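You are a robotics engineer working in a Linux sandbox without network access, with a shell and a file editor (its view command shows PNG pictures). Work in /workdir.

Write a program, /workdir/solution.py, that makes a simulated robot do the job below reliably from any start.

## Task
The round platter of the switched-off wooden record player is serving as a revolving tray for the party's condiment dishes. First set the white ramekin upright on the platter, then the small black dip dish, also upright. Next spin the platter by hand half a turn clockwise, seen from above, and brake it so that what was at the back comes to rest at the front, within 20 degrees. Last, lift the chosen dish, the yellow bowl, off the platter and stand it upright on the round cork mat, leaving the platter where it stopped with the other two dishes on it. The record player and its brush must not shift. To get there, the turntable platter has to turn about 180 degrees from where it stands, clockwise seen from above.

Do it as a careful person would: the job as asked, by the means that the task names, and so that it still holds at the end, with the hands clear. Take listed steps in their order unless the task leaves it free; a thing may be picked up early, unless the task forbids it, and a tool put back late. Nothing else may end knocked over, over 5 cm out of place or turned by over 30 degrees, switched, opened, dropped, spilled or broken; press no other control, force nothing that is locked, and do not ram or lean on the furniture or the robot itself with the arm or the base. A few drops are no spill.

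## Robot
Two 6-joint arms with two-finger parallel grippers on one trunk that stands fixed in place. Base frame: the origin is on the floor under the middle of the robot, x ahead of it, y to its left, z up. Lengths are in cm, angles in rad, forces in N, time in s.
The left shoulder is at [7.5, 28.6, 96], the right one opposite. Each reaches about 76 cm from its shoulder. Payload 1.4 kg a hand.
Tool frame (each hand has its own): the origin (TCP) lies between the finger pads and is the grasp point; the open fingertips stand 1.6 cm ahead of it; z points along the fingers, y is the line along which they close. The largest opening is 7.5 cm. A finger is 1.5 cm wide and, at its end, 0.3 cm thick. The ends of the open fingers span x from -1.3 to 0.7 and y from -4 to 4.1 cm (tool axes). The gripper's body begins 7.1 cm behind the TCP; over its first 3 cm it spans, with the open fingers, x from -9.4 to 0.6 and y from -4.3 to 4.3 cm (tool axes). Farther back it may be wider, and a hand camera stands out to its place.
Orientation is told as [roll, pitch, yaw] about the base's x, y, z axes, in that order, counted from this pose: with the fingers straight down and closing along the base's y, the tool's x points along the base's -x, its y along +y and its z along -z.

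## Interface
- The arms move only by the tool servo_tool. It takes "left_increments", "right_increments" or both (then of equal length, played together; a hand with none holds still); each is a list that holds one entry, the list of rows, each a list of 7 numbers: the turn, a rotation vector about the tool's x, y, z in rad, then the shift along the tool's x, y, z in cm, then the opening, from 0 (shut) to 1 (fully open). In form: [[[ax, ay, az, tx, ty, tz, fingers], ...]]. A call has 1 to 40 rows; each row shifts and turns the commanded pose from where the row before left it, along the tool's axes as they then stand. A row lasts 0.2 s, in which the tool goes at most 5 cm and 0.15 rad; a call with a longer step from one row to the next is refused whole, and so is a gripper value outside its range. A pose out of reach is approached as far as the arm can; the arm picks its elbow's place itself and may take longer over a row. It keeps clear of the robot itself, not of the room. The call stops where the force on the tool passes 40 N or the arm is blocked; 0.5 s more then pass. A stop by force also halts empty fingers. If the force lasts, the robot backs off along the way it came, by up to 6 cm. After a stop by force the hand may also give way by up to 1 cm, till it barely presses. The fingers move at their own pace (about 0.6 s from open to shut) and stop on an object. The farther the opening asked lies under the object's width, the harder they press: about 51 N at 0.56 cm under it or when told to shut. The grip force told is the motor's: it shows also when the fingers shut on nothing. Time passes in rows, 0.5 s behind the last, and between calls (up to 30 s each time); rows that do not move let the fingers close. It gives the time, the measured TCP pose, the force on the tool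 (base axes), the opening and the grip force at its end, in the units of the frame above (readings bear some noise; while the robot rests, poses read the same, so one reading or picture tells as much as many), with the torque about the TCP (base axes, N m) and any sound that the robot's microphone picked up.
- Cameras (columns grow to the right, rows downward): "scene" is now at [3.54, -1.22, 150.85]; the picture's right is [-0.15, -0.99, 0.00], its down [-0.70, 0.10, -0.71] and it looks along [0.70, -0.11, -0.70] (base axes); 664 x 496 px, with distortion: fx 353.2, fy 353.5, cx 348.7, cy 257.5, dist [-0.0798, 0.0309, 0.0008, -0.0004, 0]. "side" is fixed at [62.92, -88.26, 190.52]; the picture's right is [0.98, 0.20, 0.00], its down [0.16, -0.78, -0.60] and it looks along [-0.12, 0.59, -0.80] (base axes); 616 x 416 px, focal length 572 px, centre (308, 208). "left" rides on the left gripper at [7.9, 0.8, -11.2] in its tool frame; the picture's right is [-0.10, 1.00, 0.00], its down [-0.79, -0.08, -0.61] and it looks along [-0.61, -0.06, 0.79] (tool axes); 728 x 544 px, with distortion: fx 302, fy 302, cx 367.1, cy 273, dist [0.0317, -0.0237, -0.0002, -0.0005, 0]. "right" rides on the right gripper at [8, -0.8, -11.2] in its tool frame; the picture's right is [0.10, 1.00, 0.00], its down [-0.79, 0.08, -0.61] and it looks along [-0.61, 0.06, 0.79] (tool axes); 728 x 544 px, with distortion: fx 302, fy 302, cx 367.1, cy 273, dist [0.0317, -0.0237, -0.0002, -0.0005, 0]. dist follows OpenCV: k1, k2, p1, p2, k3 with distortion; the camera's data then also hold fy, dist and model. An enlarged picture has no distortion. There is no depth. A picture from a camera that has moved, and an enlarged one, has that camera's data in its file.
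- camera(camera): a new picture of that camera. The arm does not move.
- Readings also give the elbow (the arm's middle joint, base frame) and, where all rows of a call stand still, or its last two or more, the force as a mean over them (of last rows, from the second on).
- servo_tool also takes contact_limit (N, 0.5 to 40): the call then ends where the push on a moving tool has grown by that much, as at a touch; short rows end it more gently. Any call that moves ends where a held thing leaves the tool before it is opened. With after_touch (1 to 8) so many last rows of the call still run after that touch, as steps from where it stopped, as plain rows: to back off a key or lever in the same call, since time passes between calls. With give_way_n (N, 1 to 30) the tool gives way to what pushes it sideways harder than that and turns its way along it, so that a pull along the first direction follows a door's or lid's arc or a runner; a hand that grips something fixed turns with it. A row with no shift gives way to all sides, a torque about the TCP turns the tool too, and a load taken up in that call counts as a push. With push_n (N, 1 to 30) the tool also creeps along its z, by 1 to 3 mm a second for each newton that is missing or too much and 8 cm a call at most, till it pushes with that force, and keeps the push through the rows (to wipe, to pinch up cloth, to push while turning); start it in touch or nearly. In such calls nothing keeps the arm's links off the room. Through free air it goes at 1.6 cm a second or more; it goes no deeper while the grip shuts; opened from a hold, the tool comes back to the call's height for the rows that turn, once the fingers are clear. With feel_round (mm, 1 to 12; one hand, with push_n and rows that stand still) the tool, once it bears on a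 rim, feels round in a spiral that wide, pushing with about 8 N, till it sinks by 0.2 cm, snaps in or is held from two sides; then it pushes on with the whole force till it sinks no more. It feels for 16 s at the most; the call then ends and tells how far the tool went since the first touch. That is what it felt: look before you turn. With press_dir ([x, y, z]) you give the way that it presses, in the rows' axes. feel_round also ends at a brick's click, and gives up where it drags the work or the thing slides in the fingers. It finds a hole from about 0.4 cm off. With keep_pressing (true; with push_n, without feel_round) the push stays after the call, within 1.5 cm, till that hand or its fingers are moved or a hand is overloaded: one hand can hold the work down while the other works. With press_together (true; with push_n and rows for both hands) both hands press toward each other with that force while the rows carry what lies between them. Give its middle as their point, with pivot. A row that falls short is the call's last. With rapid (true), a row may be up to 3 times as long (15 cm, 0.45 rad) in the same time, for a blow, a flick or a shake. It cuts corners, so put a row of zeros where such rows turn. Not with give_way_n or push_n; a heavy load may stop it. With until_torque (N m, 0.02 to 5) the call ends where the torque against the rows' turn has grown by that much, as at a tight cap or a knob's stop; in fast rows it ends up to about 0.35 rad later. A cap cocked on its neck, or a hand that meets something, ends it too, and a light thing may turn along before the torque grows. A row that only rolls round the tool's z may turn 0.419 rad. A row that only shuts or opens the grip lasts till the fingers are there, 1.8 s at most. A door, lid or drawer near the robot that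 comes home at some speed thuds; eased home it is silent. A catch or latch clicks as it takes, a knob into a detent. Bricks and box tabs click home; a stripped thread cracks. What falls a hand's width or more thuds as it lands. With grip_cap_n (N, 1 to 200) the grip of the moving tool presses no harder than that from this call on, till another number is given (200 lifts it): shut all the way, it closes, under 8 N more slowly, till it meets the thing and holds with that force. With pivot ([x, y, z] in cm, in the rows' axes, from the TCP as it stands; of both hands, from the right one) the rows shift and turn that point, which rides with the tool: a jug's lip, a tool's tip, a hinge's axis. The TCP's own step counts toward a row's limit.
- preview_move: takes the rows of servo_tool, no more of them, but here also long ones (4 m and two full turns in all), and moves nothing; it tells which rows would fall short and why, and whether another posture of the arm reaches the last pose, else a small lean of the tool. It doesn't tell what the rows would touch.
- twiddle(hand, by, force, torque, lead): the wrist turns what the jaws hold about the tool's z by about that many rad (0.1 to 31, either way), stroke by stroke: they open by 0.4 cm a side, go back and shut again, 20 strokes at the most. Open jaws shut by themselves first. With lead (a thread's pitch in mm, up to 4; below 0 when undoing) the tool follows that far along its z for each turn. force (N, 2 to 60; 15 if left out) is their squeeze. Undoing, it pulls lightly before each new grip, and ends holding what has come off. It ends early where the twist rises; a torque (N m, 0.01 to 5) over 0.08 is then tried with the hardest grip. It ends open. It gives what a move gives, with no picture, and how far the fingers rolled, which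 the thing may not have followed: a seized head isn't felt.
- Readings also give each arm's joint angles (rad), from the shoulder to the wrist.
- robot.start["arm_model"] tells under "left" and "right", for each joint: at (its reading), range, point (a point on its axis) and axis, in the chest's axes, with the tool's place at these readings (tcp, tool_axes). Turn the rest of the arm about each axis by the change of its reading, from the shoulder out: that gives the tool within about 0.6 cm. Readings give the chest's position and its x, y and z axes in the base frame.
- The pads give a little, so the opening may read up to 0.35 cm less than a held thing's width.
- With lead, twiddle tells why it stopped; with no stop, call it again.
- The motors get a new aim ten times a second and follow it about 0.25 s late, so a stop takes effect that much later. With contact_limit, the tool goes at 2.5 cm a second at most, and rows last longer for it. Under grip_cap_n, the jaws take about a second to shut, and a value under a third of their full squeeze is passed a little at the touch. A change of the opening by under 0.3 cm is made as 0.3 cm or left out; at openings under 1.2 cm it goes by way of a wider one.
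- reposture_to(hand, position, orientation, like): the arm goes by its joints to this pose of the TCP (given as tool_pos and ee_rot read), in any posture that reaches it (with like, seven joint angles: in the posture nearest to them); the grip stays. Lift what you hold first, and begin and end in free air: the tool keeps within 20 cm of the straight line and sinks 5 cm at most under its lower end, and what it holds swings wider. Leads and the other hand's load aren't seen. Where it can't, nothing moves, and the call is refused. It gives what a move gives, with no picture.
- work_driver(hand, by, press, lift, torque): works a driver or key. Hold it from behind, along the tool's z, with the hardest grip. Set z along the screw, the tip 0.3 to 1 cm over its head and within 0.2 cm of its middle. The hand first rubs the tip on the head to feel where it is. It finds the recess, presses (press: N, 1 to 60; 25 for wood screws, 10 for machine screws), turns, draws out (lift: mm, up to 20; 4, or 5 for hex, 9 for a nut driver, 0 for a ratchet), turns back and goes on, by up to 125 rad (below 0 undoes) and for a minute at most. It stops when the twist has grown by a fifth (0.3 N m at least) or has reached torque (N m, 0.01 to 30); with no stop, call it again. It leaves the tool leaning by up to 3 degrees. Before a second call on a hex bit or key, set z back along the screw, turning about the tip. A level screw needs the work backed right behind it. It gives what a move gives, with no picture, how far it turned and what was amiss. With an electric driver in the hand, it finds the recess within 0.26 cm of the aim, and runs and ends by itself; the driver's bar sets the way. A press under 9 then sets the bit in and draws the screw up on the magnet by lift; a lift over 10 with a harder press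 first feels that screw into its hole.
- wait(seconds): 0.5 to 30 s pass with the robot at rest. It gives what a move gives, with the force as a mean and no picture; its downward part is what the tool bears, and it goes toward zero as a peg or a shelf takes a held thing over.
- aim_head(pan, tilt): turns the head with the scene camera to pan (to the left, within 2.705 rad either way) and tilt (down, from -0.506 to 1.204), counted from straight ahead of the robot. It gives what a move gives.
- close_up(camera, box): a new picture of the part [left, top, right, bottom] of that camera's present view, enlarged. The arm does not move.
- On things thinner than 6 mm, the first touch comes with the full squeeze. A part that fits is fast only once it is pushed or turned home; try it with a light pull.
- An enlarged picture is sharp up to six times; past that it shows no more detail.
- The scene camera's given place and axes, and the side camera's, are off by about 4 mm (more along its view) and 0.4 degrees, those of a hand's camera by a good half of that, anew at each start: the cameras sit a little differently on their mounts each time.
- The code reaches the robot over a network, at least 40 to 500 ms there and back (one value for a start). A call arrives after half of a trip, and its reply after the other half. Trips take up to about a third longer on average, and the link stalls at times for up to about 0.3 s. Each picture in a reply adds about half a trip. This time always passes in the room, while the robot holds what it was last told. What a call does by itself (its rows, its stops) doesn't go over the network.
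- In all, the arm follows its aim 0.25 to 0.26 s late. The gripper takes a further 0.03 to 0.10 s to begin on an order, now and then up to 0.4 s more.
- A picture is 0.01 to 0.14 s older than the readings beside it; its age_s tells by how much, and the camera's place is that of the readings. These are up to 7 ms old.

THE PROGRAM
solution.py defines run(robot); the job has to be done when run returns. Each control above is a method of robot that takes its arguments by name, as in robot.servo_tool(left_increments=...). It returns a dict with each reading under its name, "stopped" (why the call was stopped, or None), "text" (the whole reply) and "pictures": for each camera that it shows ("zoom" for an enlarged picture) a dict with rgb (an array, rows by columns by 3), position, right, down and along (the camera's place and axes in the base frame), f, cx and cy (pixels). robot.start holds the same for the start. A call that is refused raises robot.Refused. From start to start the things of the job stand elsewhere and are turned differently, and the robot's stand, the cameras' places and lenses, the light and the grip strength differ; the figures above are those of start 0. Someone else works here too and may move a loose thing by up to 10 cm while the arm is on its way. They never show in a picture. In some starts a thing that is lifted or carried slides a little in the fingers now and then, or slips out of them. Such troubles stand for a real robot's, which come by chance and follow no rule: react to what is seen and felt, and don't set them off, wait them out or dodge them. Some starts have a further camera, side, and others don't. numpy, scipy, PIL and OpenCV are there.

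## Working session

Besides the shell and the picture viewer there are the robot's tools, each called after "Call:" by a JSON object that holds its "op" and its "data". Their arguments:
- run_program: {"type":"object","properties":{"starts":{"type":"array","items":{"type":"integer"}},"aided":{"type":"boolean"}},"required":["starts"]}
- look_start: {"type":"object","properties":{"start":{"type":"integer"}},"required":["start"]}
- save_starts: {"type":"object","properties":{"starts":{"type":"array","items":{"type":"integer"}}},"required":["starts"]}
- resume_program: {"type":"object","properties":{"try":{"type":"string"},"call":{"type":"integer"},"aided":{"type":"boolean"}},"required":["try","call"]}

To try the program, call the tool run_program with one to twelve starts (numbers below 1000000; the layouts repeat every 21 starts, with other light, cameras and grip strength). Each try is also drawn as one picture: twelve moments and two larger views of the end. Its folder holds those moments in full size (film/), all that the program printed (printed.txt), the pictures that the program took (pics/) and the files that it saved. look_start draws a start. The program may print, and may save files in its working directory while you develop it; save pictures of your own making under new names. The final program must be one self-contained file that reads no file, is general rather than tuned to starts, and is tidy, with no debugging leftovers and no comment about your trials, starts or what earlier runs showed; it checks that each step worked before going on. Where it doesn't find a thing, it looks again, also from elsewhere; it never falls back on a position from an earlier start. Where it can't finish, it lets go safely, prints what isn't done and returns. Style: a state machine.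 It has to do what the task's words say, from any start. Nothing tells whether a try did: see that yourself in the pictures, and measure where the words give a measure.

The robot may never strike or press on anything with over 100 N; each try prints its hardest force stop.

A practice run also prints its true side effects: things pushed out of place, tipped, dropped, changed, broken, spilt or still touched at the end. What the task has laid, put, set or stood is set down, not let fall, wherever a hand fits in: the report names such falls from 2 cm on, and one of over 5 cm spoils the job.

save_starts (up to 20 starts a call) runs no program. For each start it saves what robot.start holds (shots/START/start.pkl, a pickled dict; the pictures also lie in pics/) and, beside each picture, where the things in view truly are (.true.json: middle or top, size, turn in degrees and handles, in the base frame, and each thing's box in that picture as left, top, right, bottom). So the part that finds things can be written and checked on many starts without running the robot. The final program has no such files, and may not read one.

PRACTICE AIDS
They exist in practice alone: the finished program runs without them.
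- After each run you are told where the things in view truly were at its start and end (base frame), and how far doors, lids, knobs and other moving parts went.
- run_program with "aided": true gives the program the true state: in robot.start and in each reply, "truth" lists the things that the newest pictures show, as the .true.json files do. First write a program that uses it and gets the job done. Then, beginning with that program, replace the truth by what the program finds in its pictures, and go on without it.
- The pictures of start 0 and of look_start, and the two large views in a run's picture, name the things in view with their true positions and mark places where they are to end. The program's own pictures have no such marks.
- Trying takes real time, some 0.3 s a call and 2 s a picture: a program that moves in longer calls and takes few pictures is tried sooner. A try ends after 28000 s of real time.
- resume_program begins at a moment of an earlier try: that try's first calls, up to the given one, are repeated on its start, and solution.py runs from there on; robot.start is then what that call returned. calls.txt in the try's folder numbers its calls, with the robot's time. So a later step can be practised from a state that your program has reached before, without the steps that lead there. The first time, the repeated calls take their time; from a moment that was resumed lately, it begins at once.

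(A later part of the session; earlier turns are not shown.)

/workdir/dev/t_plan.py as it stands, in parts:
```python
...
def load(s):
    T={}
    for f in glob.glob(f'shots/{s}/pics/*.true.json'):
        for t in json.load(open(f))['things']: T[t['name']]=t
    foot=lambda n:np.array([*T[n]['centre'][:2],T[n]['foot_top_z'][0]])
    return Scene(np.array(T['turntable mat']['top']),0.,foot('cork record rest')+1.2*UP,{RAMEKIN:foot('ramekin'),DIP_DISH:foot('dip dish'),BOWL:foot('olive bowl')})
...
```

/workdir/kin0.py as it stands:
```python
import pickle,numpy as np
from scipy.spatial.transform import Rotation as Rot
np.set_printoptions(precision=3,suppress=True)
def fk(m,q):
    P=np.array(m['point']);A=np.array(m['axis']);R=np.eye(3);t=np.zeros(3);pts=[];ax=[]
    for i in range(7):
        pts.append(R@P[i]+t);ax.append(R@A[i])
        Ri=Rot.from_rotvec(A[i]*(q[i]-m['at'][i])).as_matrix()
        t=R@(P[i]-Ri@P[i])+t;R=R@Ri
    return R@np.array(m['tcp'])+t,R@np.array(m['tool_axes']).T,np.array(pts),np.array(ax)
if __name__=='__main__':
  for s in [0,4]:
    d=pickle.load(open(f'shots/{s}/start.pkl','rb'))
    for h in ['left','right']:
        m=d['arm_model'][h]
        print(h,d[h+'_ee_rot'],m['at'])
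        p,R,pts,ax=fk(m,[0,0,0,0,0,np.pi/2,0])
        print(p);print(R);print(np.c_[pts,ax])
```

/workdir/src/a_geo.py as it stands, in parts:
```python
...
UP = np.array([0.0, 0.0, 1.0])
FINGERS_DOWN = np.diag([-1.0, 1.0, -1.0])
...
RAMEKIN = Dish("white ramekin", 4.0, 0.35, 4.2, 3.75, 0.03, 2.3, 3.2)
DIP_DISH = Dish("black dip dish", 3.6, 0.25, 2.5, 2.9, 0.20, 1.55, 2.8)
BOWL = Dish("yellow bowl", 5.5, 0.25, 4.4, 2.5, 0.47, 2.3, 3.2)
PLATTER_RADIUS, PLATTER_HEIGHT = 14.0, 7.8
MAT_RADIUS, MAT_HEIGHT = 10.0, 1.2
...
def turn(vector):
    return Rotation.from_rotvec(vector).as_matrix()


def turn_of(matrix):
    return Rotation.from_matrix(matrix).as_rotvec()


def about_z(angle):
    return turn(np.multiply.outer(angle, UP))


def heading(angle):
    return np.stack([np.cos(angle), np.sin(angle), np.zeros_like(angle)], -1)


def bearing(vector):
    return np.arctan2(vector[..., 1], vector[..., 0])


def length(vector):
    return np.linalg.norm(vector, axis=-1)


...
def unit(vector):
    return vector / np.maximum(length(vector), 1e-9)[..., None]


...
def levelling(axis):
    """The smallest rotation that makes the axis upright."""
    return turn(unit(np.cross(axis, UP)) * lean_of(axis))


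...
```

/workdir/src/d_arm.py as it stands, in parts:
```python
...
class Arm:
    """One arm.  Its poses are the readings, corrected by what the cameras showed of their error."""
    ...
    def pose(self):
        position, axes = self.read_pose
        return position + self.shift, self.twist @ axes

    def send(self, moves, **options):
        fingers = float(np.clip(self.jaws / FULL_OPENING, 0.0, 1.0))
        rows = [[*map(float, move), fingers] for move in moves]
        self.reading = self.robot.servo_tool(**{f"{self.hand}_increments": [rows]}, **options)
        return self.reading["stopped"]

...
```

```bash
cd /workdir; head -12 runs/006_start4/printed.txt; head -14 runs/006_start1/printed.txt; cat > dev/v3.py <<'E'
import pickle,sys,cv2,numpy as np
out=pickle.load(open(sys.argv[1]+'/out.pkl','rb'));tags=sys.argv[2].split(',')
rows=[]
for d in dict.fromkeys(o['dish'] for o in out):
    for k in('zoom','hand'):
        rows.append(np.hstack([cv2.resize(o[k]['rgb'][...,::-1],(440,330),interpolation=cv2.INTER_AREA) for o in out if o['dish']==d and o['tag'] in tags]))
cv2.imwrite('/tmp/s.png',np.vstack(rows))
E
python3 dev/v3.py runs/006_start4 hover,near,lift,over
```

```text
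white ramekin right slant 63.0 side -1 goal [59.02 15.13 81.8 ]
  16.6 hover [ 58.1  -21.04  83.28] [-0.19 -0.44  0.12] F [-3.9 -2.  -0.2] open 7.5 0.0 None
  17.6 hover [ 58.44 -20.42  83.14] [ 0.15  0.18 -0.02] F [-4.6 -1.2  2.6] open 7.5 0.1 None
   shot hover ramekin [57.0, -17.0, 76.1] tilt 0 platter -0.0
   shot near ramekin [57.0, -17.0, 76.1] tilt 0 platter -0.0
  24.6 in [ 58.4  -20.47  77.25] [0.12 0.04 0.09] F [-3.2  0.1  2.6] open 3.22 0.0 None
   shot in ramekin [57.0, -17.0, 76.1] tilt 0 platter -0.0
  27.0 shut [ 58.48 -20.44  77.33] [0.2  0.07 0.17] F [-2.3 -0.7  3.1] open 0.56 56.0 None
   shot shut ramekin [57.6, -17.1, 76.2] tilt 1 platter -0.0
  29.5 lift [ 57.61 -20.63  78.08] [-0.67 -0.12 -2.08] F [ 1.  -0.4 -6.1] open 0.47 55.9 None
   shot lift ramekin [56.8, -17.3, 76.6] tilt 2 platter -0.0
  37.4 over [60.31 11.86 88.88] [-0.44  0.04  0.92] F [-3.1 -3.  -0.6] open 0.47 55.6 None
white ramekin left slant 32.0 side -1 goal [57.53 29.78 81.8 ]
  17.9 hover [49.3  -8.84 84.24] [0.46 0.2  0.67] F [-7.6  6.7 -1.9] open 7.5 0.0 None
  18.6 hover [48.88 -9.12 83.78] [ 0.04 -0.08  0.21] F [ 1.5 -0.7  1.6] open 7.5 0.1 None
   shot hover ramekin [52.0, -7.0, 76.1] tilt 0 platter -0.0
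   shot near ramekin [52.0, -7.0, 76.1] tilt 0 platter -0.0
  23.1 in [48.93 -9.03 77.57] [ 0.02 -0.04 -0.01] F [ 1.4 -1.5  2.7] open 3.19 0.0 None
   shot in ramekin [52.0, -7.0, 76.1] tilt 0 platter -0.0
  24.8 shut [48.9  -9.1  77.44] [-0.01 -0.11 -0.14] F [ 1.4 -1.3  1.5] open 0.53 52.3 None
   shot shut ramekin [52.2, -6.0, 76.4] tilt 5 platter -0.0
  27.0 lift [48.09 -8.49 77.85] [-0.82  0.5  -2.73] F [ 0.3 -0.6 -3.4] open 0.53 52.0 None
   shot lift ramekin [51.3, -5.4, 76.7] tilt 6 platter -0.0
  35.6 over [56.57 25.89 90.13] [-0.19 -0.3   1.75] F [ 0.  -0.1  0.6] open 0.48 51.8 None
  38.6 over [56.66 26.19 88.1 ] [-0.1  -0.   -0.28] F [-3.1  0.7 -1.6] open 0.48 51.9 None
   shot over ramekin [57.3, 29.7, 87.1] tilt 4 platter -0.0
```

View /tmp/s.png

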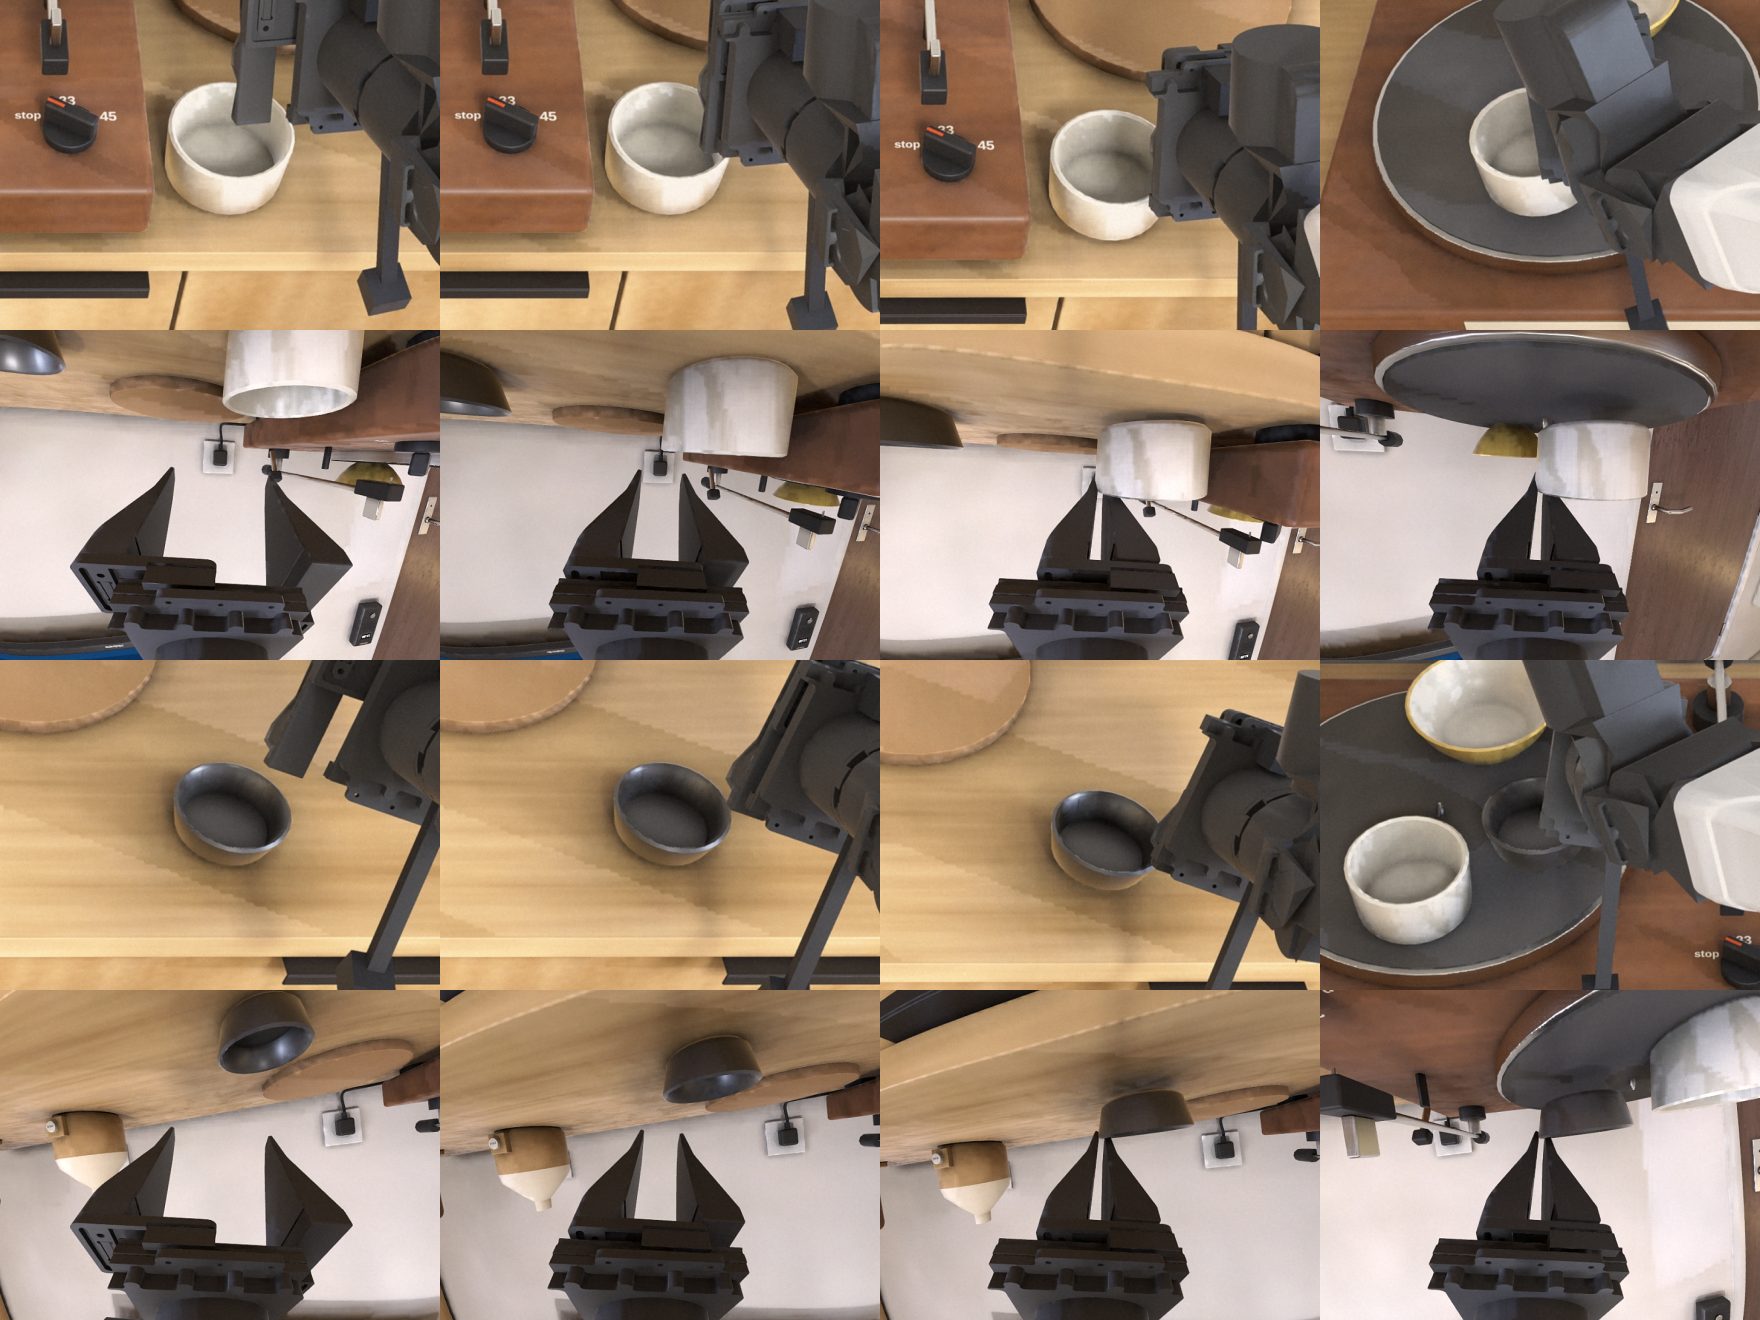

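```bash
cd /workdir; cat > dev/x2.py <<'E'
import pickle
def run(robot):
    arms={h:Arm(robot,h) for h in('left','right')};out=[];rng=np.random.default_rng(1)
    cmd={h:a.read_pose for h,a in arms.items()}
    def go(h,p,R,tag,step=2.):
        a=arms[h];p0,R0=cmd[h];rv=turn_of(R0.T@R);n=int(max(1,np.ceil(length(p-p0)/step),np.ceil(length(rv)/.1)));m=[];Q=R0
        for i in range(n): m.append([*rv/n,*Q.T@(p-p0)/n]);Q=Q@turn(rv/n)
        a.send(m);cmd[h]=p,R;out.append((h,tag,p,R,a.reading[h+'_joint angles'],a.read_pose,a.force,a.reading['stopped']))
    for h,a in arms.items(): go(h,*a.rest_pose,'rest',3)
    for h,az in(('right',.2),('left',-.3)):
        a=arms[h]
        for r,t in((64,1.0),(52,.55)):
            p=a.base+r*heading(np.array(az))-1*UP;R=about_z(az)@turn([0,-t,0])@FINGERS_DOWN
            go(h,p+3*UP,R,'big',3);go(h,p+3*UP,R,'wait')
            for d in([0,0,-3],[0,0,-1],[0,0,1],[0,0,1],[0,0,1],[0,0,1],[0,3,0],[0,-3,0],[-4,0,0],[4,0,0],[0,0,-4],[0,0,0]):
                go(h,cmd[h][0]+about_z(az)@d,R,str(d),1)
        go(h,*a.rest_pose,'rest',3)
    pickle.dump((out,robot.start['arm_model']),open('out.pkl','wb'))
E
cat src/a_geo.py src/c_plan.py src/d_arm.py dev/x2.py > solution.py
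cat > dev/v4.py <<'E'
import sys;sys.path.insert(0,'.')
from kin0 import *
from scipy.optimize import least_squares
np.set_printoptions(precision=1,suppress=True,linewidth=200,sign=' ')
out,M=pickle.load(open(sys.argv[1]+'/out.pkl','rb'));last={}
I=[0,1,3,4,5,6]
for h,tag,p,R,q,(pm,Rm),F,st in out:
    if h not in sys.argv[2:]: continue
    q=np.array(q)
    def ik(p,R):
        def f(x):
            y=q.copy();y[I]=x;a,B,_,_=fk(M[h],y);return np.r_[a+[0,0,96]-p,30*Rot.from_matrix(B@R.T).as_rotvec()]
        return least_squares(f,q[I]).x
    qc=ik(p,R);qm=ik(pm,Rm)
    print('%-10s'%tag,' '.join('%4d'%x for x in 1000*(qc-qm)),'| dq',' '.join('%4d'%x for x in 1000*(qm-last.get(h,qm))),'|',pm-p,F,st or '');last[h]=qm
E
```

```text
(no output)
```

Call:
{"op": "run_program", "data": {"starts": [1,4], "aided": true}}

```text
start 1: the program ran to its end; ended at 79 s after 60 calls; force stops 0; side effects: none; picture: runs/007_start1/film.png
truly, at the start (base frame, cm): ramekin middle [52.0, -7.0, 76.1], turned 90.0 degrees; turntable mat top [63.0, 24.5, 81.8], turned 90.0 degrees; dip dish middle [50.3, -22.1, 75.2], turned 146.0 degrees; turntable platter middle [63.0, 24.5, 81.0], turned to -0.0 degrees (shut 0.0, open 360.0); olive bowl middle [70.5, 22.0, 84.0], turned 90.0 degrees; cork record rest middle [69.8, -16.3, 74.6], turned -106.0 degrees; record brush middle [58.5, 49.0, 76.1], turned -175.0 degrees; record player middle [63.0, 20.0, 78.4], turned -90.0 degrees; record speed dial middle [50.5, 3.5, 80.9], turned to 0.0 degrees (shut 0.0, open 120.0); cue lever middle [67.3, 0.5, 83.9], turned to 59.9 degrees (shut 0.0, open 60.0); tone arm middle [69.3, 4.5, 84.5], turned to 0.0 degrees (shut 0.0, open 28.0); diffuser key middle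 [62.3, -57.0, 76.4], slid to -0.0 (shut 0.0, open 0.3)
truly, at the end (base frame, cm): ramekin middle [52.0, -7.0, 76.1], turned 90.0 degrees; turntable mat top [63.0, 24.5, 81.8], turned 90.0 degrees; dip dish middle [50.3, -22.1, 75.2], turned 146.0 degrees; turntable platter middle [63.0, 24.5, 81.0], turned to -0.0 degrees (shut 0.0, open 360.0); olive bowl middle [70.5, 22.0, 84.0], turned 90.0 degrees; cork record rest middle [69.8, -16.3, 74.6], turned -106.0 degrees; record brush middle [58.5, 49.0, 76.1], turned -175.0 degrees; record player middle [63.0, 20.0, 78.4], turned -90.0 degrees; diffuser key middle [62.3, -57.0, 76.4], slid to -0.0 (shut 0.0, open 0.3)
truly, parts that move: turntable platter turns from 0 (shut) to 360 (open) degrees: -0 at the start, -0 to -0 on the way, -0 at the end; record speed dial turns from 0 (shut) to 120 (open) degrees: 0 at the start, 0 to 0 on the way, 0 at the end; cue lever turns from 0 (shut) to 60 (open) degrees: 59.9 at the start, 59.9 to 59.9 on the way, 59.9 at the end; tone arm turns from 0 (shut) to 28 (open) degrees: 0 at the start, 0 to 0 on the way, 0 at the end; diffuser key slides from 0 (shut) to 3 (open) mm: -0 at the start, -0 to -0 on the way, -0 at the end; arm lift slides from 0 (shut) to 8 (open) mm: 8 at the start, 8 to 8 on the way, 8 at the end; sideboard top drawer slides from 0 (shut) to 288 (open) mm: 0 at the start, 0 to 0 on the way, 0 at the end

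start 4: the program ran to its end; ended at 90 s after 60 calls; force stops 0; side effects: none; picture: runs/007_start4/film.png
truly, at the start (base frame, cm): ramekin middle [57.0, -17.0, 76.1], turned 90.0 degrees; turntable mat top [68.0, 14.5, 81.8], turned 90.0 degrees; dip dish middle [58.7, -34.4, 75.2], turned -146.0 degrees; turntable platter middle [68.0, 14.5, 81.0], turned to -0.0 degrees (shut 0.0, open 360.0); olive bowl middle [75.5, 12.0, 84.0], turned 90.0 degrees; cork record rest middle [76.7, -23.8, 74.6], turned 94.0 degrees; record brush middle [56.7, 36.8, 76.1], turned -171.0 degrees; record player middle [68.0, 10.0, 78.4], turned -90.0 degrees; record speed dial middle [55.5, -6.5, 80.9], turned to 0.0 degrees (shut 0.0, open 120.0)
truly, at the end (base frame, cm): ramekin middle [57.0, -17.0, 76.1], turned 90.0 degrees; turntable mat top [68.0, 14.5, 81.8], turned 90.0 degrees; dip dish middle [58.7, -34.4, 75.2], turned -146.0 degrees; turntable platter middle [68.0, 14.5, 81.0], turned to -0.0 degrees (shut 0.0, open 360.0); olive bowl middle [75.5, 12.0, 84.0], turned 90.0 degrees; cork record rest middle [76.7, -23.8, 74.6], turned 94.0 degrees; record brush middle [56.7, 36.8, 76.1], turned -171.0 degrees; record player middle [68.0, 10.0, 78.4], turned -90.0 degrees
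truly, parts that move: turntable platter turns from 0 (shut) to 360 (open) degrees: -0 at the start, -0 to -0 on the way, -0 at the end; record speed dial turns from 0 (shut) to 120 (open) degrees: 0 at the start, 0 to 0 on the way, 0 at the end; cue lever turns from 0 (shut) to 60 (open) degrees: 59.9 at the start, 59.9 to 59.9 on the way, 59.9 at the end; tone arm turns from 0 (shut) to 28 (open) degrees: 0 at the start, 0 to 0 on the way, 0 at the end; arm lift slides from 0 (shut) to 8 (open) mm: 8 at the start, 8 to 8 on the way, 8 at the end; sideboard top drawer slides from 0 (shut) to 288 (open) mm: 0 at the start, 0 to 0 on the way, 0 at the end
```

```bash
cd /workdir; python3 dev/v4.py runs/007_start1 left;  python3 dev/v4.py runs/007_start4 right
```

```text
rest         -9   10   -7    3   -3   -5 | dq    0    0    0    0    0    0 | [ 0.  -0.2  0. ] [-3.5 -3.1 -2.9] 
big           3   -5   31  -14   -5   -9 | dq  986  731 -738 -999    2    3 | [ 0.4  0.2  0.8] [-11.8   3.6  -3. ] 
wait          3   -5   31  -14   -5   -9 | dq    0    0    0    0    0    0 | [ 0.3  0.2  0.8] [-8.3  2.4 -2.9] 
[0, 0, -3]    3   -4   30  -26   -5   -9 | dq    0    6  108 -102    0    0 | [ 0.2  0.2  0.6] [ 1.1 -0.7  1.2] 
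[0, 0, -1]    3   -2   26  -26   -5   -9 | dq    0    3   33  -35    0    0 | [ 0.2  0.3  0.5] [ 3.8 -1.1  0.8] 
[0, 0, 1]     4   -4   -4   -5   -4   -9 | dq    0   -3    1   14    0    0 | [-0.1  0.4 -0.5] [-2.4  1.3 -0.6] 
[0, 0, 1]     4   -8   -1   -1   -4   -9 | dq    0    0  -34   33    0    0 | [ 0.   0.3 -0.6] [-6.1  2.7 -2. ] 
[0, 0, 1]     3   -8    6   -4   -5   -9 | dq    0   -1  -43   40    0    0 | [ 0.1  0.3 -0.4] [-6.4  2.  -2.5] 
[0, 0, 1]     2   -6    0   -2   -7   -7 | dq    1   -2  -32   37    1   -1 | [ 0.   0.2 -0.5] [ 5.4 -1.4 -0.9] 
[0, 3, 0]    -5   -1   -7    2   -8   -7 | dq  -49    0   -1    0  -46  -30 | [-0.1 -0.2 -0.4] [ 0.3 -1.  -1.6] 
[0, -3, 0]    2   -7    1   -3    1    3 | dq   49    0    0    0   37   19 | [ 0.   0.2 -0.4] [-0.2 -0.3 -0.4] 
[-4, 0, 0]    2  -21   17  -16    4    4 | dq    0 -175  303 -115   -2   -1 | [ 0.1  0.1 -0.8] [ 9.4 -2.6  2.1] 
[4, 0, 0]     1   11   -5    5    0    3 | dq    0  157 -297  107    3    1 | [ 0.   0.1  0.6] [-8.7  3.4 -2.1] 
[0, 0, -4]    1   11   16  -15    0    3 | dq    0   13  114 -127    0    0 | [ 0.1  0.1  1.1] [ 0.9  0.3  1.7] 
[0, 0, 0]     1   11   16  -16    0    3 | dq    0    0    0    0    0    0 | [ 0.1  0.1  1.1] [ 0.7  0.1  2.3] 
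big           0  -11  -11    8    3    2 | dq    0 -125 -121  722   -2    0 | [-0.  -0.  -0.9] [ 8.2 -2.1  0.4] 
wait          2  -10  -12    9    3    2 | dq   -2    0    1    0    0    0 | [ 0.   0.1 -0.9] [ 3.7 -1.9  0. ] 
[0, 0, -3]    1  -21   11   -8    2    1 | dq    0   -4  120 -111    0    0 | [ 0.1  0.  -0.7] [ 8.9 -3.3  1.3] 
[0, 0, -1]    2  -17    7   -6    3    1 | dq    0   -4   44  -42    0    0 | [ 0.   0.1 -0.7] [ 6.5 -2.4  1.7] 
[0, 0, 1]     0  -16   -2    1    2    0 | dq    1    0  -30   32    0    1 | [-0.   0.  -0.9] [-0.5  1.2 -2.8] 
[0, 0, 1]     1  -10   -8    9    2    1 | dq    0   -4  -38   33    0    0 | [ 0.   0.  -0.7] [ 2.1  0.2 -1.5] 
[0, 0, 1]     1   -4  -10   10    1    1 | dq    0    0  -45   41    0    0 | [ 0.1  0.  -0.5] [-3.9  0.5 -2.5] 
[0, 0, 1]     1    6  -13   14    2    1 | dq    0   -3  -49   41   -1    0 | [ 0.1  0.  -0. ] [-4.4  1.8 -2.3] 
[0, 3, 0]    -2   13  -16   11   -3   -3 | dq  -59   -2   -6    7  -26  -49 | [-0.1 -0.   0.2] [-4.9  0.2 -1.5] 
[0, -3, 0]    2    2    2   -3    5    4 | dq   58    5   -9   10   24   46 | [-0.   0.1  0.2] [-11.3   4.   -3.8] 
[-4, 0, 0]    1  -26   19  -14    3    1 | dq    1 -163  285  -99    1    2 | [ 0.1 -0.  -0.7] [ 6.1 -0.6  1.8] 
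[4, 0, 0]     2    6    3    0    5    2 | dq    0  160 -286   94   -1    0 | [ 0.1  0.   0.4] [-7.8  3.7 -3.7] 
[0, 0, -4]    2  -16   25  -19    4    1 | dq    0    7  162 -149    1    0 | [ 0.1  0.  -0.2] [10.6 -2.1  2.3] 
[0, 0, 0]     2  -16   19  -17    4    1 | dq    0    0    5   -2    0    0 | [ 0.   0.  -0.3] [ 6.   0.1  1.4] 
rest         -7   11   -7   -2    1   -7 | dq -990 -594  555  572    2    8 | [-0.1 -0.4  0.1] [-3.3 -3.5 -1.7] 
rest          0    2    8   -9   -6   12 | dq    0    0    0    0    0    0 | [-0.1 -0.1  0.3] [ 0.8 -0.4  1. ] 
big           1   31  -36   -3   -6   -4 | dq  898  688 -654 -1022    0   17 | [-0.7 -0.3  0.3] [-6.8 -1.5  1. ] 
wait          0   33  -41    0   -4   -4 | dq    1   -2    4   -3   -1    0 | [-0.7 -0.2  0.3] [-5.7 -0.6 -1.4] 
[0, 0, -3]    1   24   -9   -6   -2   -3 | dq    0   15   74 -106   -1    0 | [-0.2 -0.2  1. ] [ 1.4  0.   1.9] 
[0, 0, -1]    1   16    2  -12   -2   -3 | dq    0   14   17  -30    0    0 | [-0.1 -0.1  0.9] [-0.3  0.8  1.9] 
[0, 0, 1]     0   10  -26    8   -4   -4 | dq    0    0    0   14    1    0 | [-0.3 -0.1 -0.3] [-4.1 -0.4 -0.6] 
[0, 0, 1]     0    4  -15    8   -4   -3 | dq    0    1  -43   36    0    0 | [-0.1 -0.1 -0.2] [-9.  -2.1 -2.6] 
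[0, 0, 1]     0    1  -20   11   -2   -2 | dq    0    0  -30   35   -1   -1 | [-0.1 -0.1 -0.6] [-7.2 -1.5 -1.9] 
[0, 0, 1]     1    0  -18   11   -1   -2 | dq    0    1  -40   39    0    0 | [-0.1 -0.1 -0.6] [-2.9  0.4 -2.5] 
[0, 3, 0]     5    5  -22    7   10   11 | dq   53   -1   -5    7   35   17 | [-0.2 -0.2 -0.5] [ 0.5 -0.4 -1.8] 
[0, -3, 0]   -2    0  -12    3   -4   -3 | dq  -49    0    0    0  -32  -16 | [-0.2  0.1 -0.5] [ 2.4  1.2  0. ] 
[-4, 0, 0]    0  -16    5   -9   -1   -2 | dq   -1 -174  302 -115   -3    0 | [-0.   0.  -0.9] [ 7.4  2.6  0. ] 
[4, 0, 0]    -2   19  -21   12   -1   -2 | dq    1  154 -293  106    0    0 | [-0.2  0.1  0.5] [-7.3 -1.2 -2.1] 
[0, 0, -4]   -2   14    8  -15   -2   -2 | dq    0   18  106 -121    0    0 | [-0.1  0.1  0.9] [ 0.2 -0.2  1.8] 
[0, 0, 0]    -2   14    7  -14   -2   -2 | dq    0    0    0    0    0    0 | [-0.1  0.1  0.9] [-0.2 -0.2  2. ] 
big          -2   -2  -31   24   -4    1 | dq    0 -130 -110  708    1   -4 | [-0.1  0.  -1. ] [ 6.8  1.4  1.5] 
wait         -1   -2  -32   25   -2    2 | dq    0    0    1   -1   -1    0 | [-0.1  0.  -1. ] [ 1.4 -0.1 -0.9] 
[0, 0, -3]    0   -6    4  -10   -2    2 | dq   -1  -11  106  -93    0    0 | [-0.1 -0.1 -0.2] [ 4.2  0.9  1.5] 
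[0, 0, -1]    0   -6    5   -7   -4    1 | dq    0    0   39  -42    2    1 | [-0.1 -0.1 -0.2] [ 7.4  0.7  2.3] 
[0, 0, 1]     0   -8  -12    2   -4    1 | dq    0    3  -23   29    0    0 | [-0.2 -0.1 -0.8] [-2.7 -0.1 -3.4] 
[0, 0, 1]    -3   -8   -7    5   -3    2 | dq    2    1  -48   38    0   -1 | [-0.1  0.1 -0.6] [-5.1 -1.2 -3.2] 
[0, 0, 1]     0   -5   -2    4   -1    3 | dq   -2    2  -52   43   -1   -1 | [ 0.1 -0.  -0.3] [-3.6 -0.3 -1.7] 
[0, 0, 1]    -1    0  -11    6   -3    2 | dq    1    1  -43   42    2    1 | [-0.1 -0.  -0.3] [-6.8 -0.9 -3.6] 
[0, 3, 0]     2    6   -7    3    3    9 | dq   59    0  -13    7   25   46 | [-0.  -0.1  0.1] [-5.9 -2.1 -2.3] 
[0, -3, 0]   -7   -1    6   -5  -12   -5 | dq  -53    2   -4    4  -16  -38 | [-0.1  0.2  0.1] [-9.1 -1.  -4.8] 
[-4, 0, 0]   -3  -15   14  -16   -9   -2 | dq   -4 -178  294  -98   -3   -3 | [-0.   0.  -0.4] [ 6.4  1.1  3.9] 
[4, 0, 0]    -2    8   -3    1   -8   -1 | dq   -1  168 -284   91   -1    0 | [-0.1 -0.   0.3] [-11.6  -1.6  -5.2] 
[0, 0, -4]   -5    2   18  -16  -11   -4 | dq    2   -9  162 -151    3    2 | [ 0.   0.1  0.6] [ 1.6  1.5  1.2] 
[0, 0, 0]    -4    2   17  -14  -11   -4 | dq    0    0    1   -1    0    0 | [ 0.   0.1  0.6] [ 0.7  0.6  0.9] 
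rest          0    8  -12    2    5   -3 | dq -905 -572  558  571  -16   -1 | [-0.1  0.2 -0.1] [ 2.3  0.4  0.7] 
```

```bash
cd /workdir; cat > src/b_see.py <<'E'
# ---------------------------------------------------------------- seeing

def project(picture, points):
    axes = np.array([picture["right"], picture["down"], picture["along"]], np.float32)
    x, y, z = np.moveaxis((points - picture["position"]).astype(np.float32) @ axes.T, -1, 0)
    z = np.maximum(z, 0.5)
    x, y = x / z, y / z
    if picture.get("dist") is not None:
        k1, k2, p1, p2, k3 = map(float, picture["dist"])
        r2 = np.minimum(x * x + y * y, 2.6)
        radial = 1 + r2 * (k1 + r2 * (k2 + r2 * k3))
        x, y = (x * radial + 2 * p1 * x * y + p2 * (r2 + 2 * x * x),
                y * radial + 2 * p2 * x * y + p1 * (r2 + 2 * y * y))
    return np.stack([picture["f"] * x + picture["cx"], picture.get("fy", picture["f"]) * y + picture["cy"]], -1)


def colours_at(picture, points):
    image = cv2.blur(picture["rgb"], (3, 3))
    column, row = np.moveaxis(np.rint(project(picture, points)).astype(int), -1, 0)
    return image[np.clip(row, 0, image.shape[0] - 1), np.clip(column, 0, image.shape[1] - 1)].astype(float)


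class Edges:
    """A picture's edges: for each direction, how far each pixel is from an edge that runs that way."""

    DIRECTIONS = 12
    CONTRASTS = (0.010, 0.030)

    def __init__(self, picture):
        self.picture = picture
        image = np.log(cv2.GaussianBlur(picture["rgb"].astype(np.float32), (0, 0), 1.1) + 25.0)
        red, green, blue = np.moveaxis(image, -1, 0)
        tints = cv2.GaussianBlur(np.dstack([2.0 * (red - green), 0.8 * (green - blue)]), (0, 0), 1.0)
        channels = np.dstack([(red + green + blue) / 3, tints])
        dx, dy = (cv2.Sobel(channels, -1, *order, scale=1 / 8) for order in ((1, 0), (0, 1)))
        along, skew = np.sum(dx * dx - dy * dy, -1), np.sum(2 * dx * dy, -1)
        contrast, normal = np.sqrt(np.hypot(along, skew)), np.arctan2(skew, along) / 2
        row, column = np.indices(contrast.shape, dtype=np.float32)
        crest = np.ones(contrast.shape, bool)
        for side in (-1, 1):
            crest &= contrast >= cv2.remap(contrast, column + side * np.cos(normal), row + side * np.sin(normal),
                                           cv2.INTER_LINEAR)
        grain = 2.2 * np.percentile(contrast, 40)
        maps = []
        for direction in range(self.DIRECTIONS):
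            runs = crest & (np.cos(2 * (normal - direction * np.pi / self.DIRECTIONS)) < -np.cos(0.56))
            maps.append(np.dstack([
                cv2.distanceTransform((~(runs & (contrast > max(least, grain)))).astype(np.uint8), cv2.DIST_L2, 3)
                for least in self.CONTRASTS]))
        self.distances = np.minimum(maps, 99.0)

    def gaps(self, outline, moved):
        """Pixel distances from the moved outline points to faint and to strong edges; nan off the picture."""
        points, tangents = outline
        step = project(self.picture, points + 0.1 * tangents) - project(self.picture, points)
        direction = np.rint(bearing(step) * self.DIRECTIONS / np.pi).astype(int) % self.DIRECTIONS
        column, row = np.moveaxis(np.rint(project(self.picture, moved)).astype(int), -1, 0)
        height, width = self.distances.shape[1:3]
        inside = (column >= 0) & (column < width) & (row >= 0) & (row < height)
        return np.where(inside[..., None], self.distances[direction, row * inside, column * inside], np.nan)

    def match(self, outline, moved, tolerance):
        """From 0 to 1, how well each moved copy of the outline lies on edges."""
        closeness = np.maximum(1 - self.gaps(outline, moved) / tolerance, 0)
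        return np.nan_to_num(closeness, nan=0.3).mean((-1, -2))


def circle(centre, radius, count=48, axis=UP):
    """An outline: points and their tangents."""
    spokes = heading(np.arange(count) * 2 * np.pi / count) @ levelling(axis)
    return centre + radius * spokes, np.cross(axis, spokes)


def joined(*outlines):
    return tuple(np.concatenate(part) for part in zip(*outlines))


def polyline(corners, places, count):
    """An outline through the corners, evenly spread by the corners' places along it."""
    along = np.interp((np.arange(count) + 0.5) / count * places[-1], places, np.arange(len(places)))
    index = along.astype(int)
    steps = corners[index + 1] - corners[index]
    return corners[index] + (along - index)[:, None] * steps, unit(steps)


def dish_outline(dish):
    def outline(eye, foot, axis):
        top = foot + dish.height * axis
        shoulder = 0.45 * dish.height
        rings = [(top, dish.radius), (top - shoulder * axis, dish.radius - shoulder * np.tan(dish.flare)),
                 (foot, dish.foot)]
        points = np.concatenate([circle(centre, radius, 72, axis)[0] for centre, radius in rings])
        rays = (points - eye) @ levelling(unit(top - eye)).T
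        seen = (rays[:, :2] / rays[:, 2:]).astype(np.float32)
        hull = cv2.convexHull(seen, returnPoints=False).ravel()
        hull = np.r_[hull, hull[0]]
        silhouette = polyline(points[hull], np.r_[0, np.cumsum(length(np.diff(seen[hull], axis=0)))], 70)
        if unit(eye - top) @ axis < 0.12:
            return silhouette
        return joined(silhouette, circle(top, dish.radius - dish.wall, 40, axis))
    return outline


def platter_outline(eye, top, axis):
    return joined(circle(top, 13.75, 60, axis), circle(top - 0.2 * axis, PLATTER_RADIUS, 60, axis))


def mat_outline(eye, top, axis):
    points, tangents = circle(top - MAT_HEIGHT * axis, MAT_RADIUS, 60, axis)
    facing = np.sum(np.cross(tangents, axis) * unit(eye - points), -1) > 0.2
    return joined(circle(top, MAT_RADIUS, 80, axis), (points[facing], tangents[facing]))


@dataclass
class Sighting:
    position: np.ndarray
    axis: np.ndarray
    support: float      # the share of the outline in the picture that lies on edges


def fit_outline(edges, outline_at, position, spread, lean=0.0, axis=UP):
    """Find a round thing near an expected pose.

    spread (a number, or one for each of x, y, z) and lean tell how far off the expectation may be.
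    Random poses are scored against the edges, and the best are varied ever more finely.
    """
    picture, chance = edges.picture, np.random.default_rng(0)
    scale = np.r_[np.broadcast_to(spread, 3), lean, lean]
    hinges = levelling(axis)[:2]

    def pose_of(guess):
        return position + guess[:3] * scale[:3], turn(guess[3:] * lean @ hinges) @ axis

    def linearised(guess):
        centre, upright = pose_of(guess)
        outline = outline_at(picture["position"], centre, upright)
        motions = np.array([*(np.broadcast_to(way, outline[0].shape) for way in np.eye(3)),
                            *(np.cross(hinge, outline[0] - centre) for hinge in hinges)])
        return outline, (motions * scale[:, None, None]).astype(np.float32)

    best = np.zeros(5)
    (points, tangents), motions = linearised(best)
    seen = project(picture, points)
    normals = unit(project(picture, points + 0.1 * tangents) - seen) @ [[0, 1], [-1, 0]]
    in_view = np.all((seen > 0) & (seen < picture["rgb"].shape[1::-1]), -1)
    if in_view.mean() < 0.3:
        return Sighting(position, axis, 0.0)
    effect = np.sum((project(picture, points + 0.1 * motions) - seen) * normals, -1)[:, in_view] / 0.1
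    effect = effect @ effect.T / in_view.sum()
    guesses = chance.normal(size=(9000, 5))
    for tolerance in np.geomspace(np.clip(np.sqrt(np.trace(effect)) / 3, 6.0, 16.0), 1.8, 6).tolist() + [1.8, 1.8]:
        outline, motions = linearised(best)
        moved = outline[0] + np.tensordot((guesses - best).astype(np.float32), motions, 1)
        score = edges.match(outline, moved, tolerance) - 0.004 * np.sum(guesses ** 2, -1)
        parents = guesses[np.argsort(-score)[:int(8 * tolerance)]]
        best = parents[0]
        stride = np.linalg.cholesky(np.linalg.inv(effect / (0.3 * tolerance) ** 2 + 4 * np.eye(5)))
        noise = chance.normal(size=(2000, 5)) * chance.uniform(0.2, 1.3, (2000, 1))
        guesses = np.vstack([parents, parents[chance.integers(len(parents), size=2000)] + noise @ stride.T])
    outline, _ = linearised(best)
    gaps = edges.gaps(outline, outline[0])[:, 0]
    return Sighting(*pose_of(best), np.sum(gaps < 1.6) / max(np.isfinite(gaps).sum(), 0.6 * len(gaps)))


E
cat > dev/lib.py <<'E'
import pickle,sys,time,glob,json,os
exec(''.join(open('/workdir/src/'+f).read() for f in sorted(os.listdir('/workdir/src')) if f.endswith('.py')))
np.set_printoptions(precision=2,suppress=True,linewidth=200,sign=' ')
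D={'ramekin':RAMEKIN,'dip dish':DIP_DISH,'olive bowl':BOWL}
def tfoot(T,n): return np.array([*T[n]['centre'][:2],T[n]['centre'][2]-D[n].height/2])
def draw(pic,outlines,size=(440,330),crop=True,text=''):
    im=pic['rgb'][...,::-1].copy();U=[project(pic,o[0]) for o in outlines]
    x0,y0,s=0,0,size[0]/im.shape[1]
    if crop:
        u=np.clip(np.vstack(U[:1]),0,im.shape[1::-1]);lo,hi=u.min(0),u.max(0);w=max(hi[0]-lo[0],(hi[1]-lo[1])*4/3,10)*1.3;s=size[0]/w;x0=(lo[0]+hi[0])/2-w/2;y0=(lo[1]+hi[1])/2-w*3/8
    im=cv2.warpAffine(im,np.array([[s,0,-x0*s],[0,s,-y0*s]],float),size)
    for u,c in zip(U,[(0,0,255),(0,255,0),(255,0,0),(255,0,255),(0,255,255)]):
        for x,y in u:
            if abs(x)<1e4 and abs(y)<1e4: cv2.circle(im,(int((x-x0)*s*8),int((y-y0)*s*8)),9,c,-1,cv2.LINE_AA,3)
    cv2.putText(im,text,(3,13),0,.42,(0,0,0),3);cv2.putText(im,text,(3,13),0,.42,(0,255,255),1)
    return im
def grid(ims,cols=4,out='/tmp/s.png'):
    ims=list(ims)
    while len(ims)%cols: ims.append(0*ims[0])
    cv2.imwrite(out,np.vstack([np.hstack(ims[i:i+cols]) for i in range(0,len(ims),cols)]))
E
cat > dev/t_fit.py <<'E'
from lib import *
ims=[]
for s in(1,4,8,0):
    o=pickle.load(open(f'runs/005_start{s}/out.pkl','rb'));T=o['truth']
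    for n in list(D)+['turntable platter','table']:
        t=time.time();e=Edges(o[n]);t1=time.time()
        if n in D: f,p=dish_outline(D[n]),tfoot(T,n)
        elif n=='table': f,p=mat_outline,np.array(T['cork record rest']['centre'])+.6*UP
        else: f,p=platter_outline,np.array(T['turntable mat']['top'])
        r=fit_outline(e,f,p,1.5)
        print(s,'%-18s'%n,r.position-p,'along %.2f'%((r.position-p)@unit(p-o[n]['position'])),'%.2f'%r.support,'%.2f %.2f'%(t1-t,time.time()-t1))
        if s==1: ims.append(draw(o[n],[f(o[n]['position'],r.position,r.axis)]))
for s in(4,1):
  for o in pickle.load(open(f'runs/006_start{s}/out.pkl','rb')):
    if o['tag'] not in('hover','near','in','over'):continue
    pic=o['hand'];e=Edges(pic);n=o['dish']
    f,p=(dish_outline(D[n]),tfoot(o['truth'],n)) if o['tag']!='over' else (platter_outline,np.array(o['truth']['turntable mat']['top']))
    r=fit_outline(e,f,p,1.2,.06);Q=levelling(r.axis);tcp=o['pose'][0]
    print(s,o['tag'],n,'shift',p-(tcp+Q@(r.position-tcp)),'tilt',np.degrees(turn_of(Q)),'%.2f'%r.support)
    if o['tag']!='in':ims.append(draw(pic,[f(pic['position'],r.position,r.axis)]))
grid(ims[:16])
E
python3 dev/t_fit.py
```

```text
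1 ramekin            [ 1.09 -0.4  -0.06] along 0.67 0.83 0.22 0.30
1 dip dish           [ 1.37 -0.88 -0.49] along 1.31 0.80 0.15 0.26
1 olive bowl         [ 0.31 -0.11  0.6 ] along -0.22 0.87 0.16 0.26
1 turntable platter  [ 0.55 -0.09  0.33] along 0.08 0.78 0.12 0.27
1 table              [ 0.59 -0.29  0.82] along -0.17 0.97 0.13 0.22
4 ramekin            [ 0.29 -0.3  -0.65] along 0.74 0.85 0.13 0.26
4 dip dish           [ 1.17 -0.97 -1.82] along 2.36 0.71 0.12 0.27
4 olive bowl         [-0.15  0.08 -0.23] along 0.06 0.92 0.13 0.27
4 turntable platter  [-0.4   0.05  0.19] along -0.40 0.77 0.12 0.26
4 table              [-0.11 -0.07 -0.11] along 0.02 0.89 0.12 0.22
8 ramekin            [ 0.79 -0.77 -1.4 ] along 1.76 0.93 0.14 0.34
8 dip dish           [ 0.1  -0.38 -0.51] along 0.58 0.65 0.15 0.26
8 olive bowl         [ 0.65 -0.29 -1.04] along 1.15 0.95 0.13 0.27
8 turntable platter  [ 0.3  -0.33 -0.54] along 0.54 0.75 0.12 0.27
8 table              [ 0.31 -0.48 -0.68] along 0.80 0.94 0.13 0.21
0 ramekin            [ 0.87  0.11  0.44] along 0.09 0.93 0.13 0.26
0 dip dish           [ 0.85 -0.06  0.53] along 0.01 0.83 0.13 0.26
0 olive bowl         [-0.03  0.46  1.21] along -0.82 0.88 0.13 0.27
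0 turntable platter  [ 0.15  0.47  1.  ] along -0.57 0.75 0.12 0.26
0 table              [ 0.36  0.42  1.36] along -0.85 0.94 0.13 0.23
4 hover ramekin shift [-0.23 -0.15  0.77] tilt [ 0.37 -1.75  0.  ] 0.82
4 near ramekin shift [-0.26  0.    0.82] tilt [-0.15 -1.9   0.  ] 0.80
4 in ramekin shift [-0.25 -0.16  0.95] tilt [ 1.39 -3.87  0.  ] 0.87
4 over ramekin shift [-0.55  0.1   0.21] tilt [ 0.49 -1.07  0.  ] 0.56
4 hover dip dish shift [-0.48 -0.28  0.87] tilt [ 0.43 -2.08  0.  ] 0.79
4 near dip dish shift [-0.38 -0.29  0.81] tilt [ 0.02 -2.53  0.  ] 0.88
4 in dip dish shift [-0.7  -0.38  0.96] tilt [ 0.57 -4.19  0.  ] 0.89
4 over dip dish shift [ 1.21  0.28 -0.28] tilt [-3.29 -1.6   0.  ] 0.61
1 hover ramekin shift [ 0.71  1.36 -0.67] tilt [ 5.14  1.2   0.  ] 0.80
1 near ramekin shift [ 0.73  1.46 -0.65] tilt [ 4.53  1.78  0.  ] 0.68
1 in ramekin shift [ 0.63  1.42 -0.79] tilt [ 5.15  0.97  0.  ] 0.54
1 over ramekin shift [-0.25  0.18 -0.62] tilt [ 1.98  2.78  0.  ] 0.59
1 hover dip dish shift [ 0.41  2.12 -1.45] tilt [ 5.6   1.21  0.  ] 0.81
1 near dip dish shift [ 0.29  2.   -1.46] tilt [ 5.95  1.04  0.  ] 0.85
1 in dip dish shift [ 0.62  2.6  -1.34] tilt [ 5.66  0.27  0.  ] 0.76
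1 over dip dish shift [ 0.15  0.03 -1.18] tilt [ 3.59  4.11  0.  ] 0.59
```

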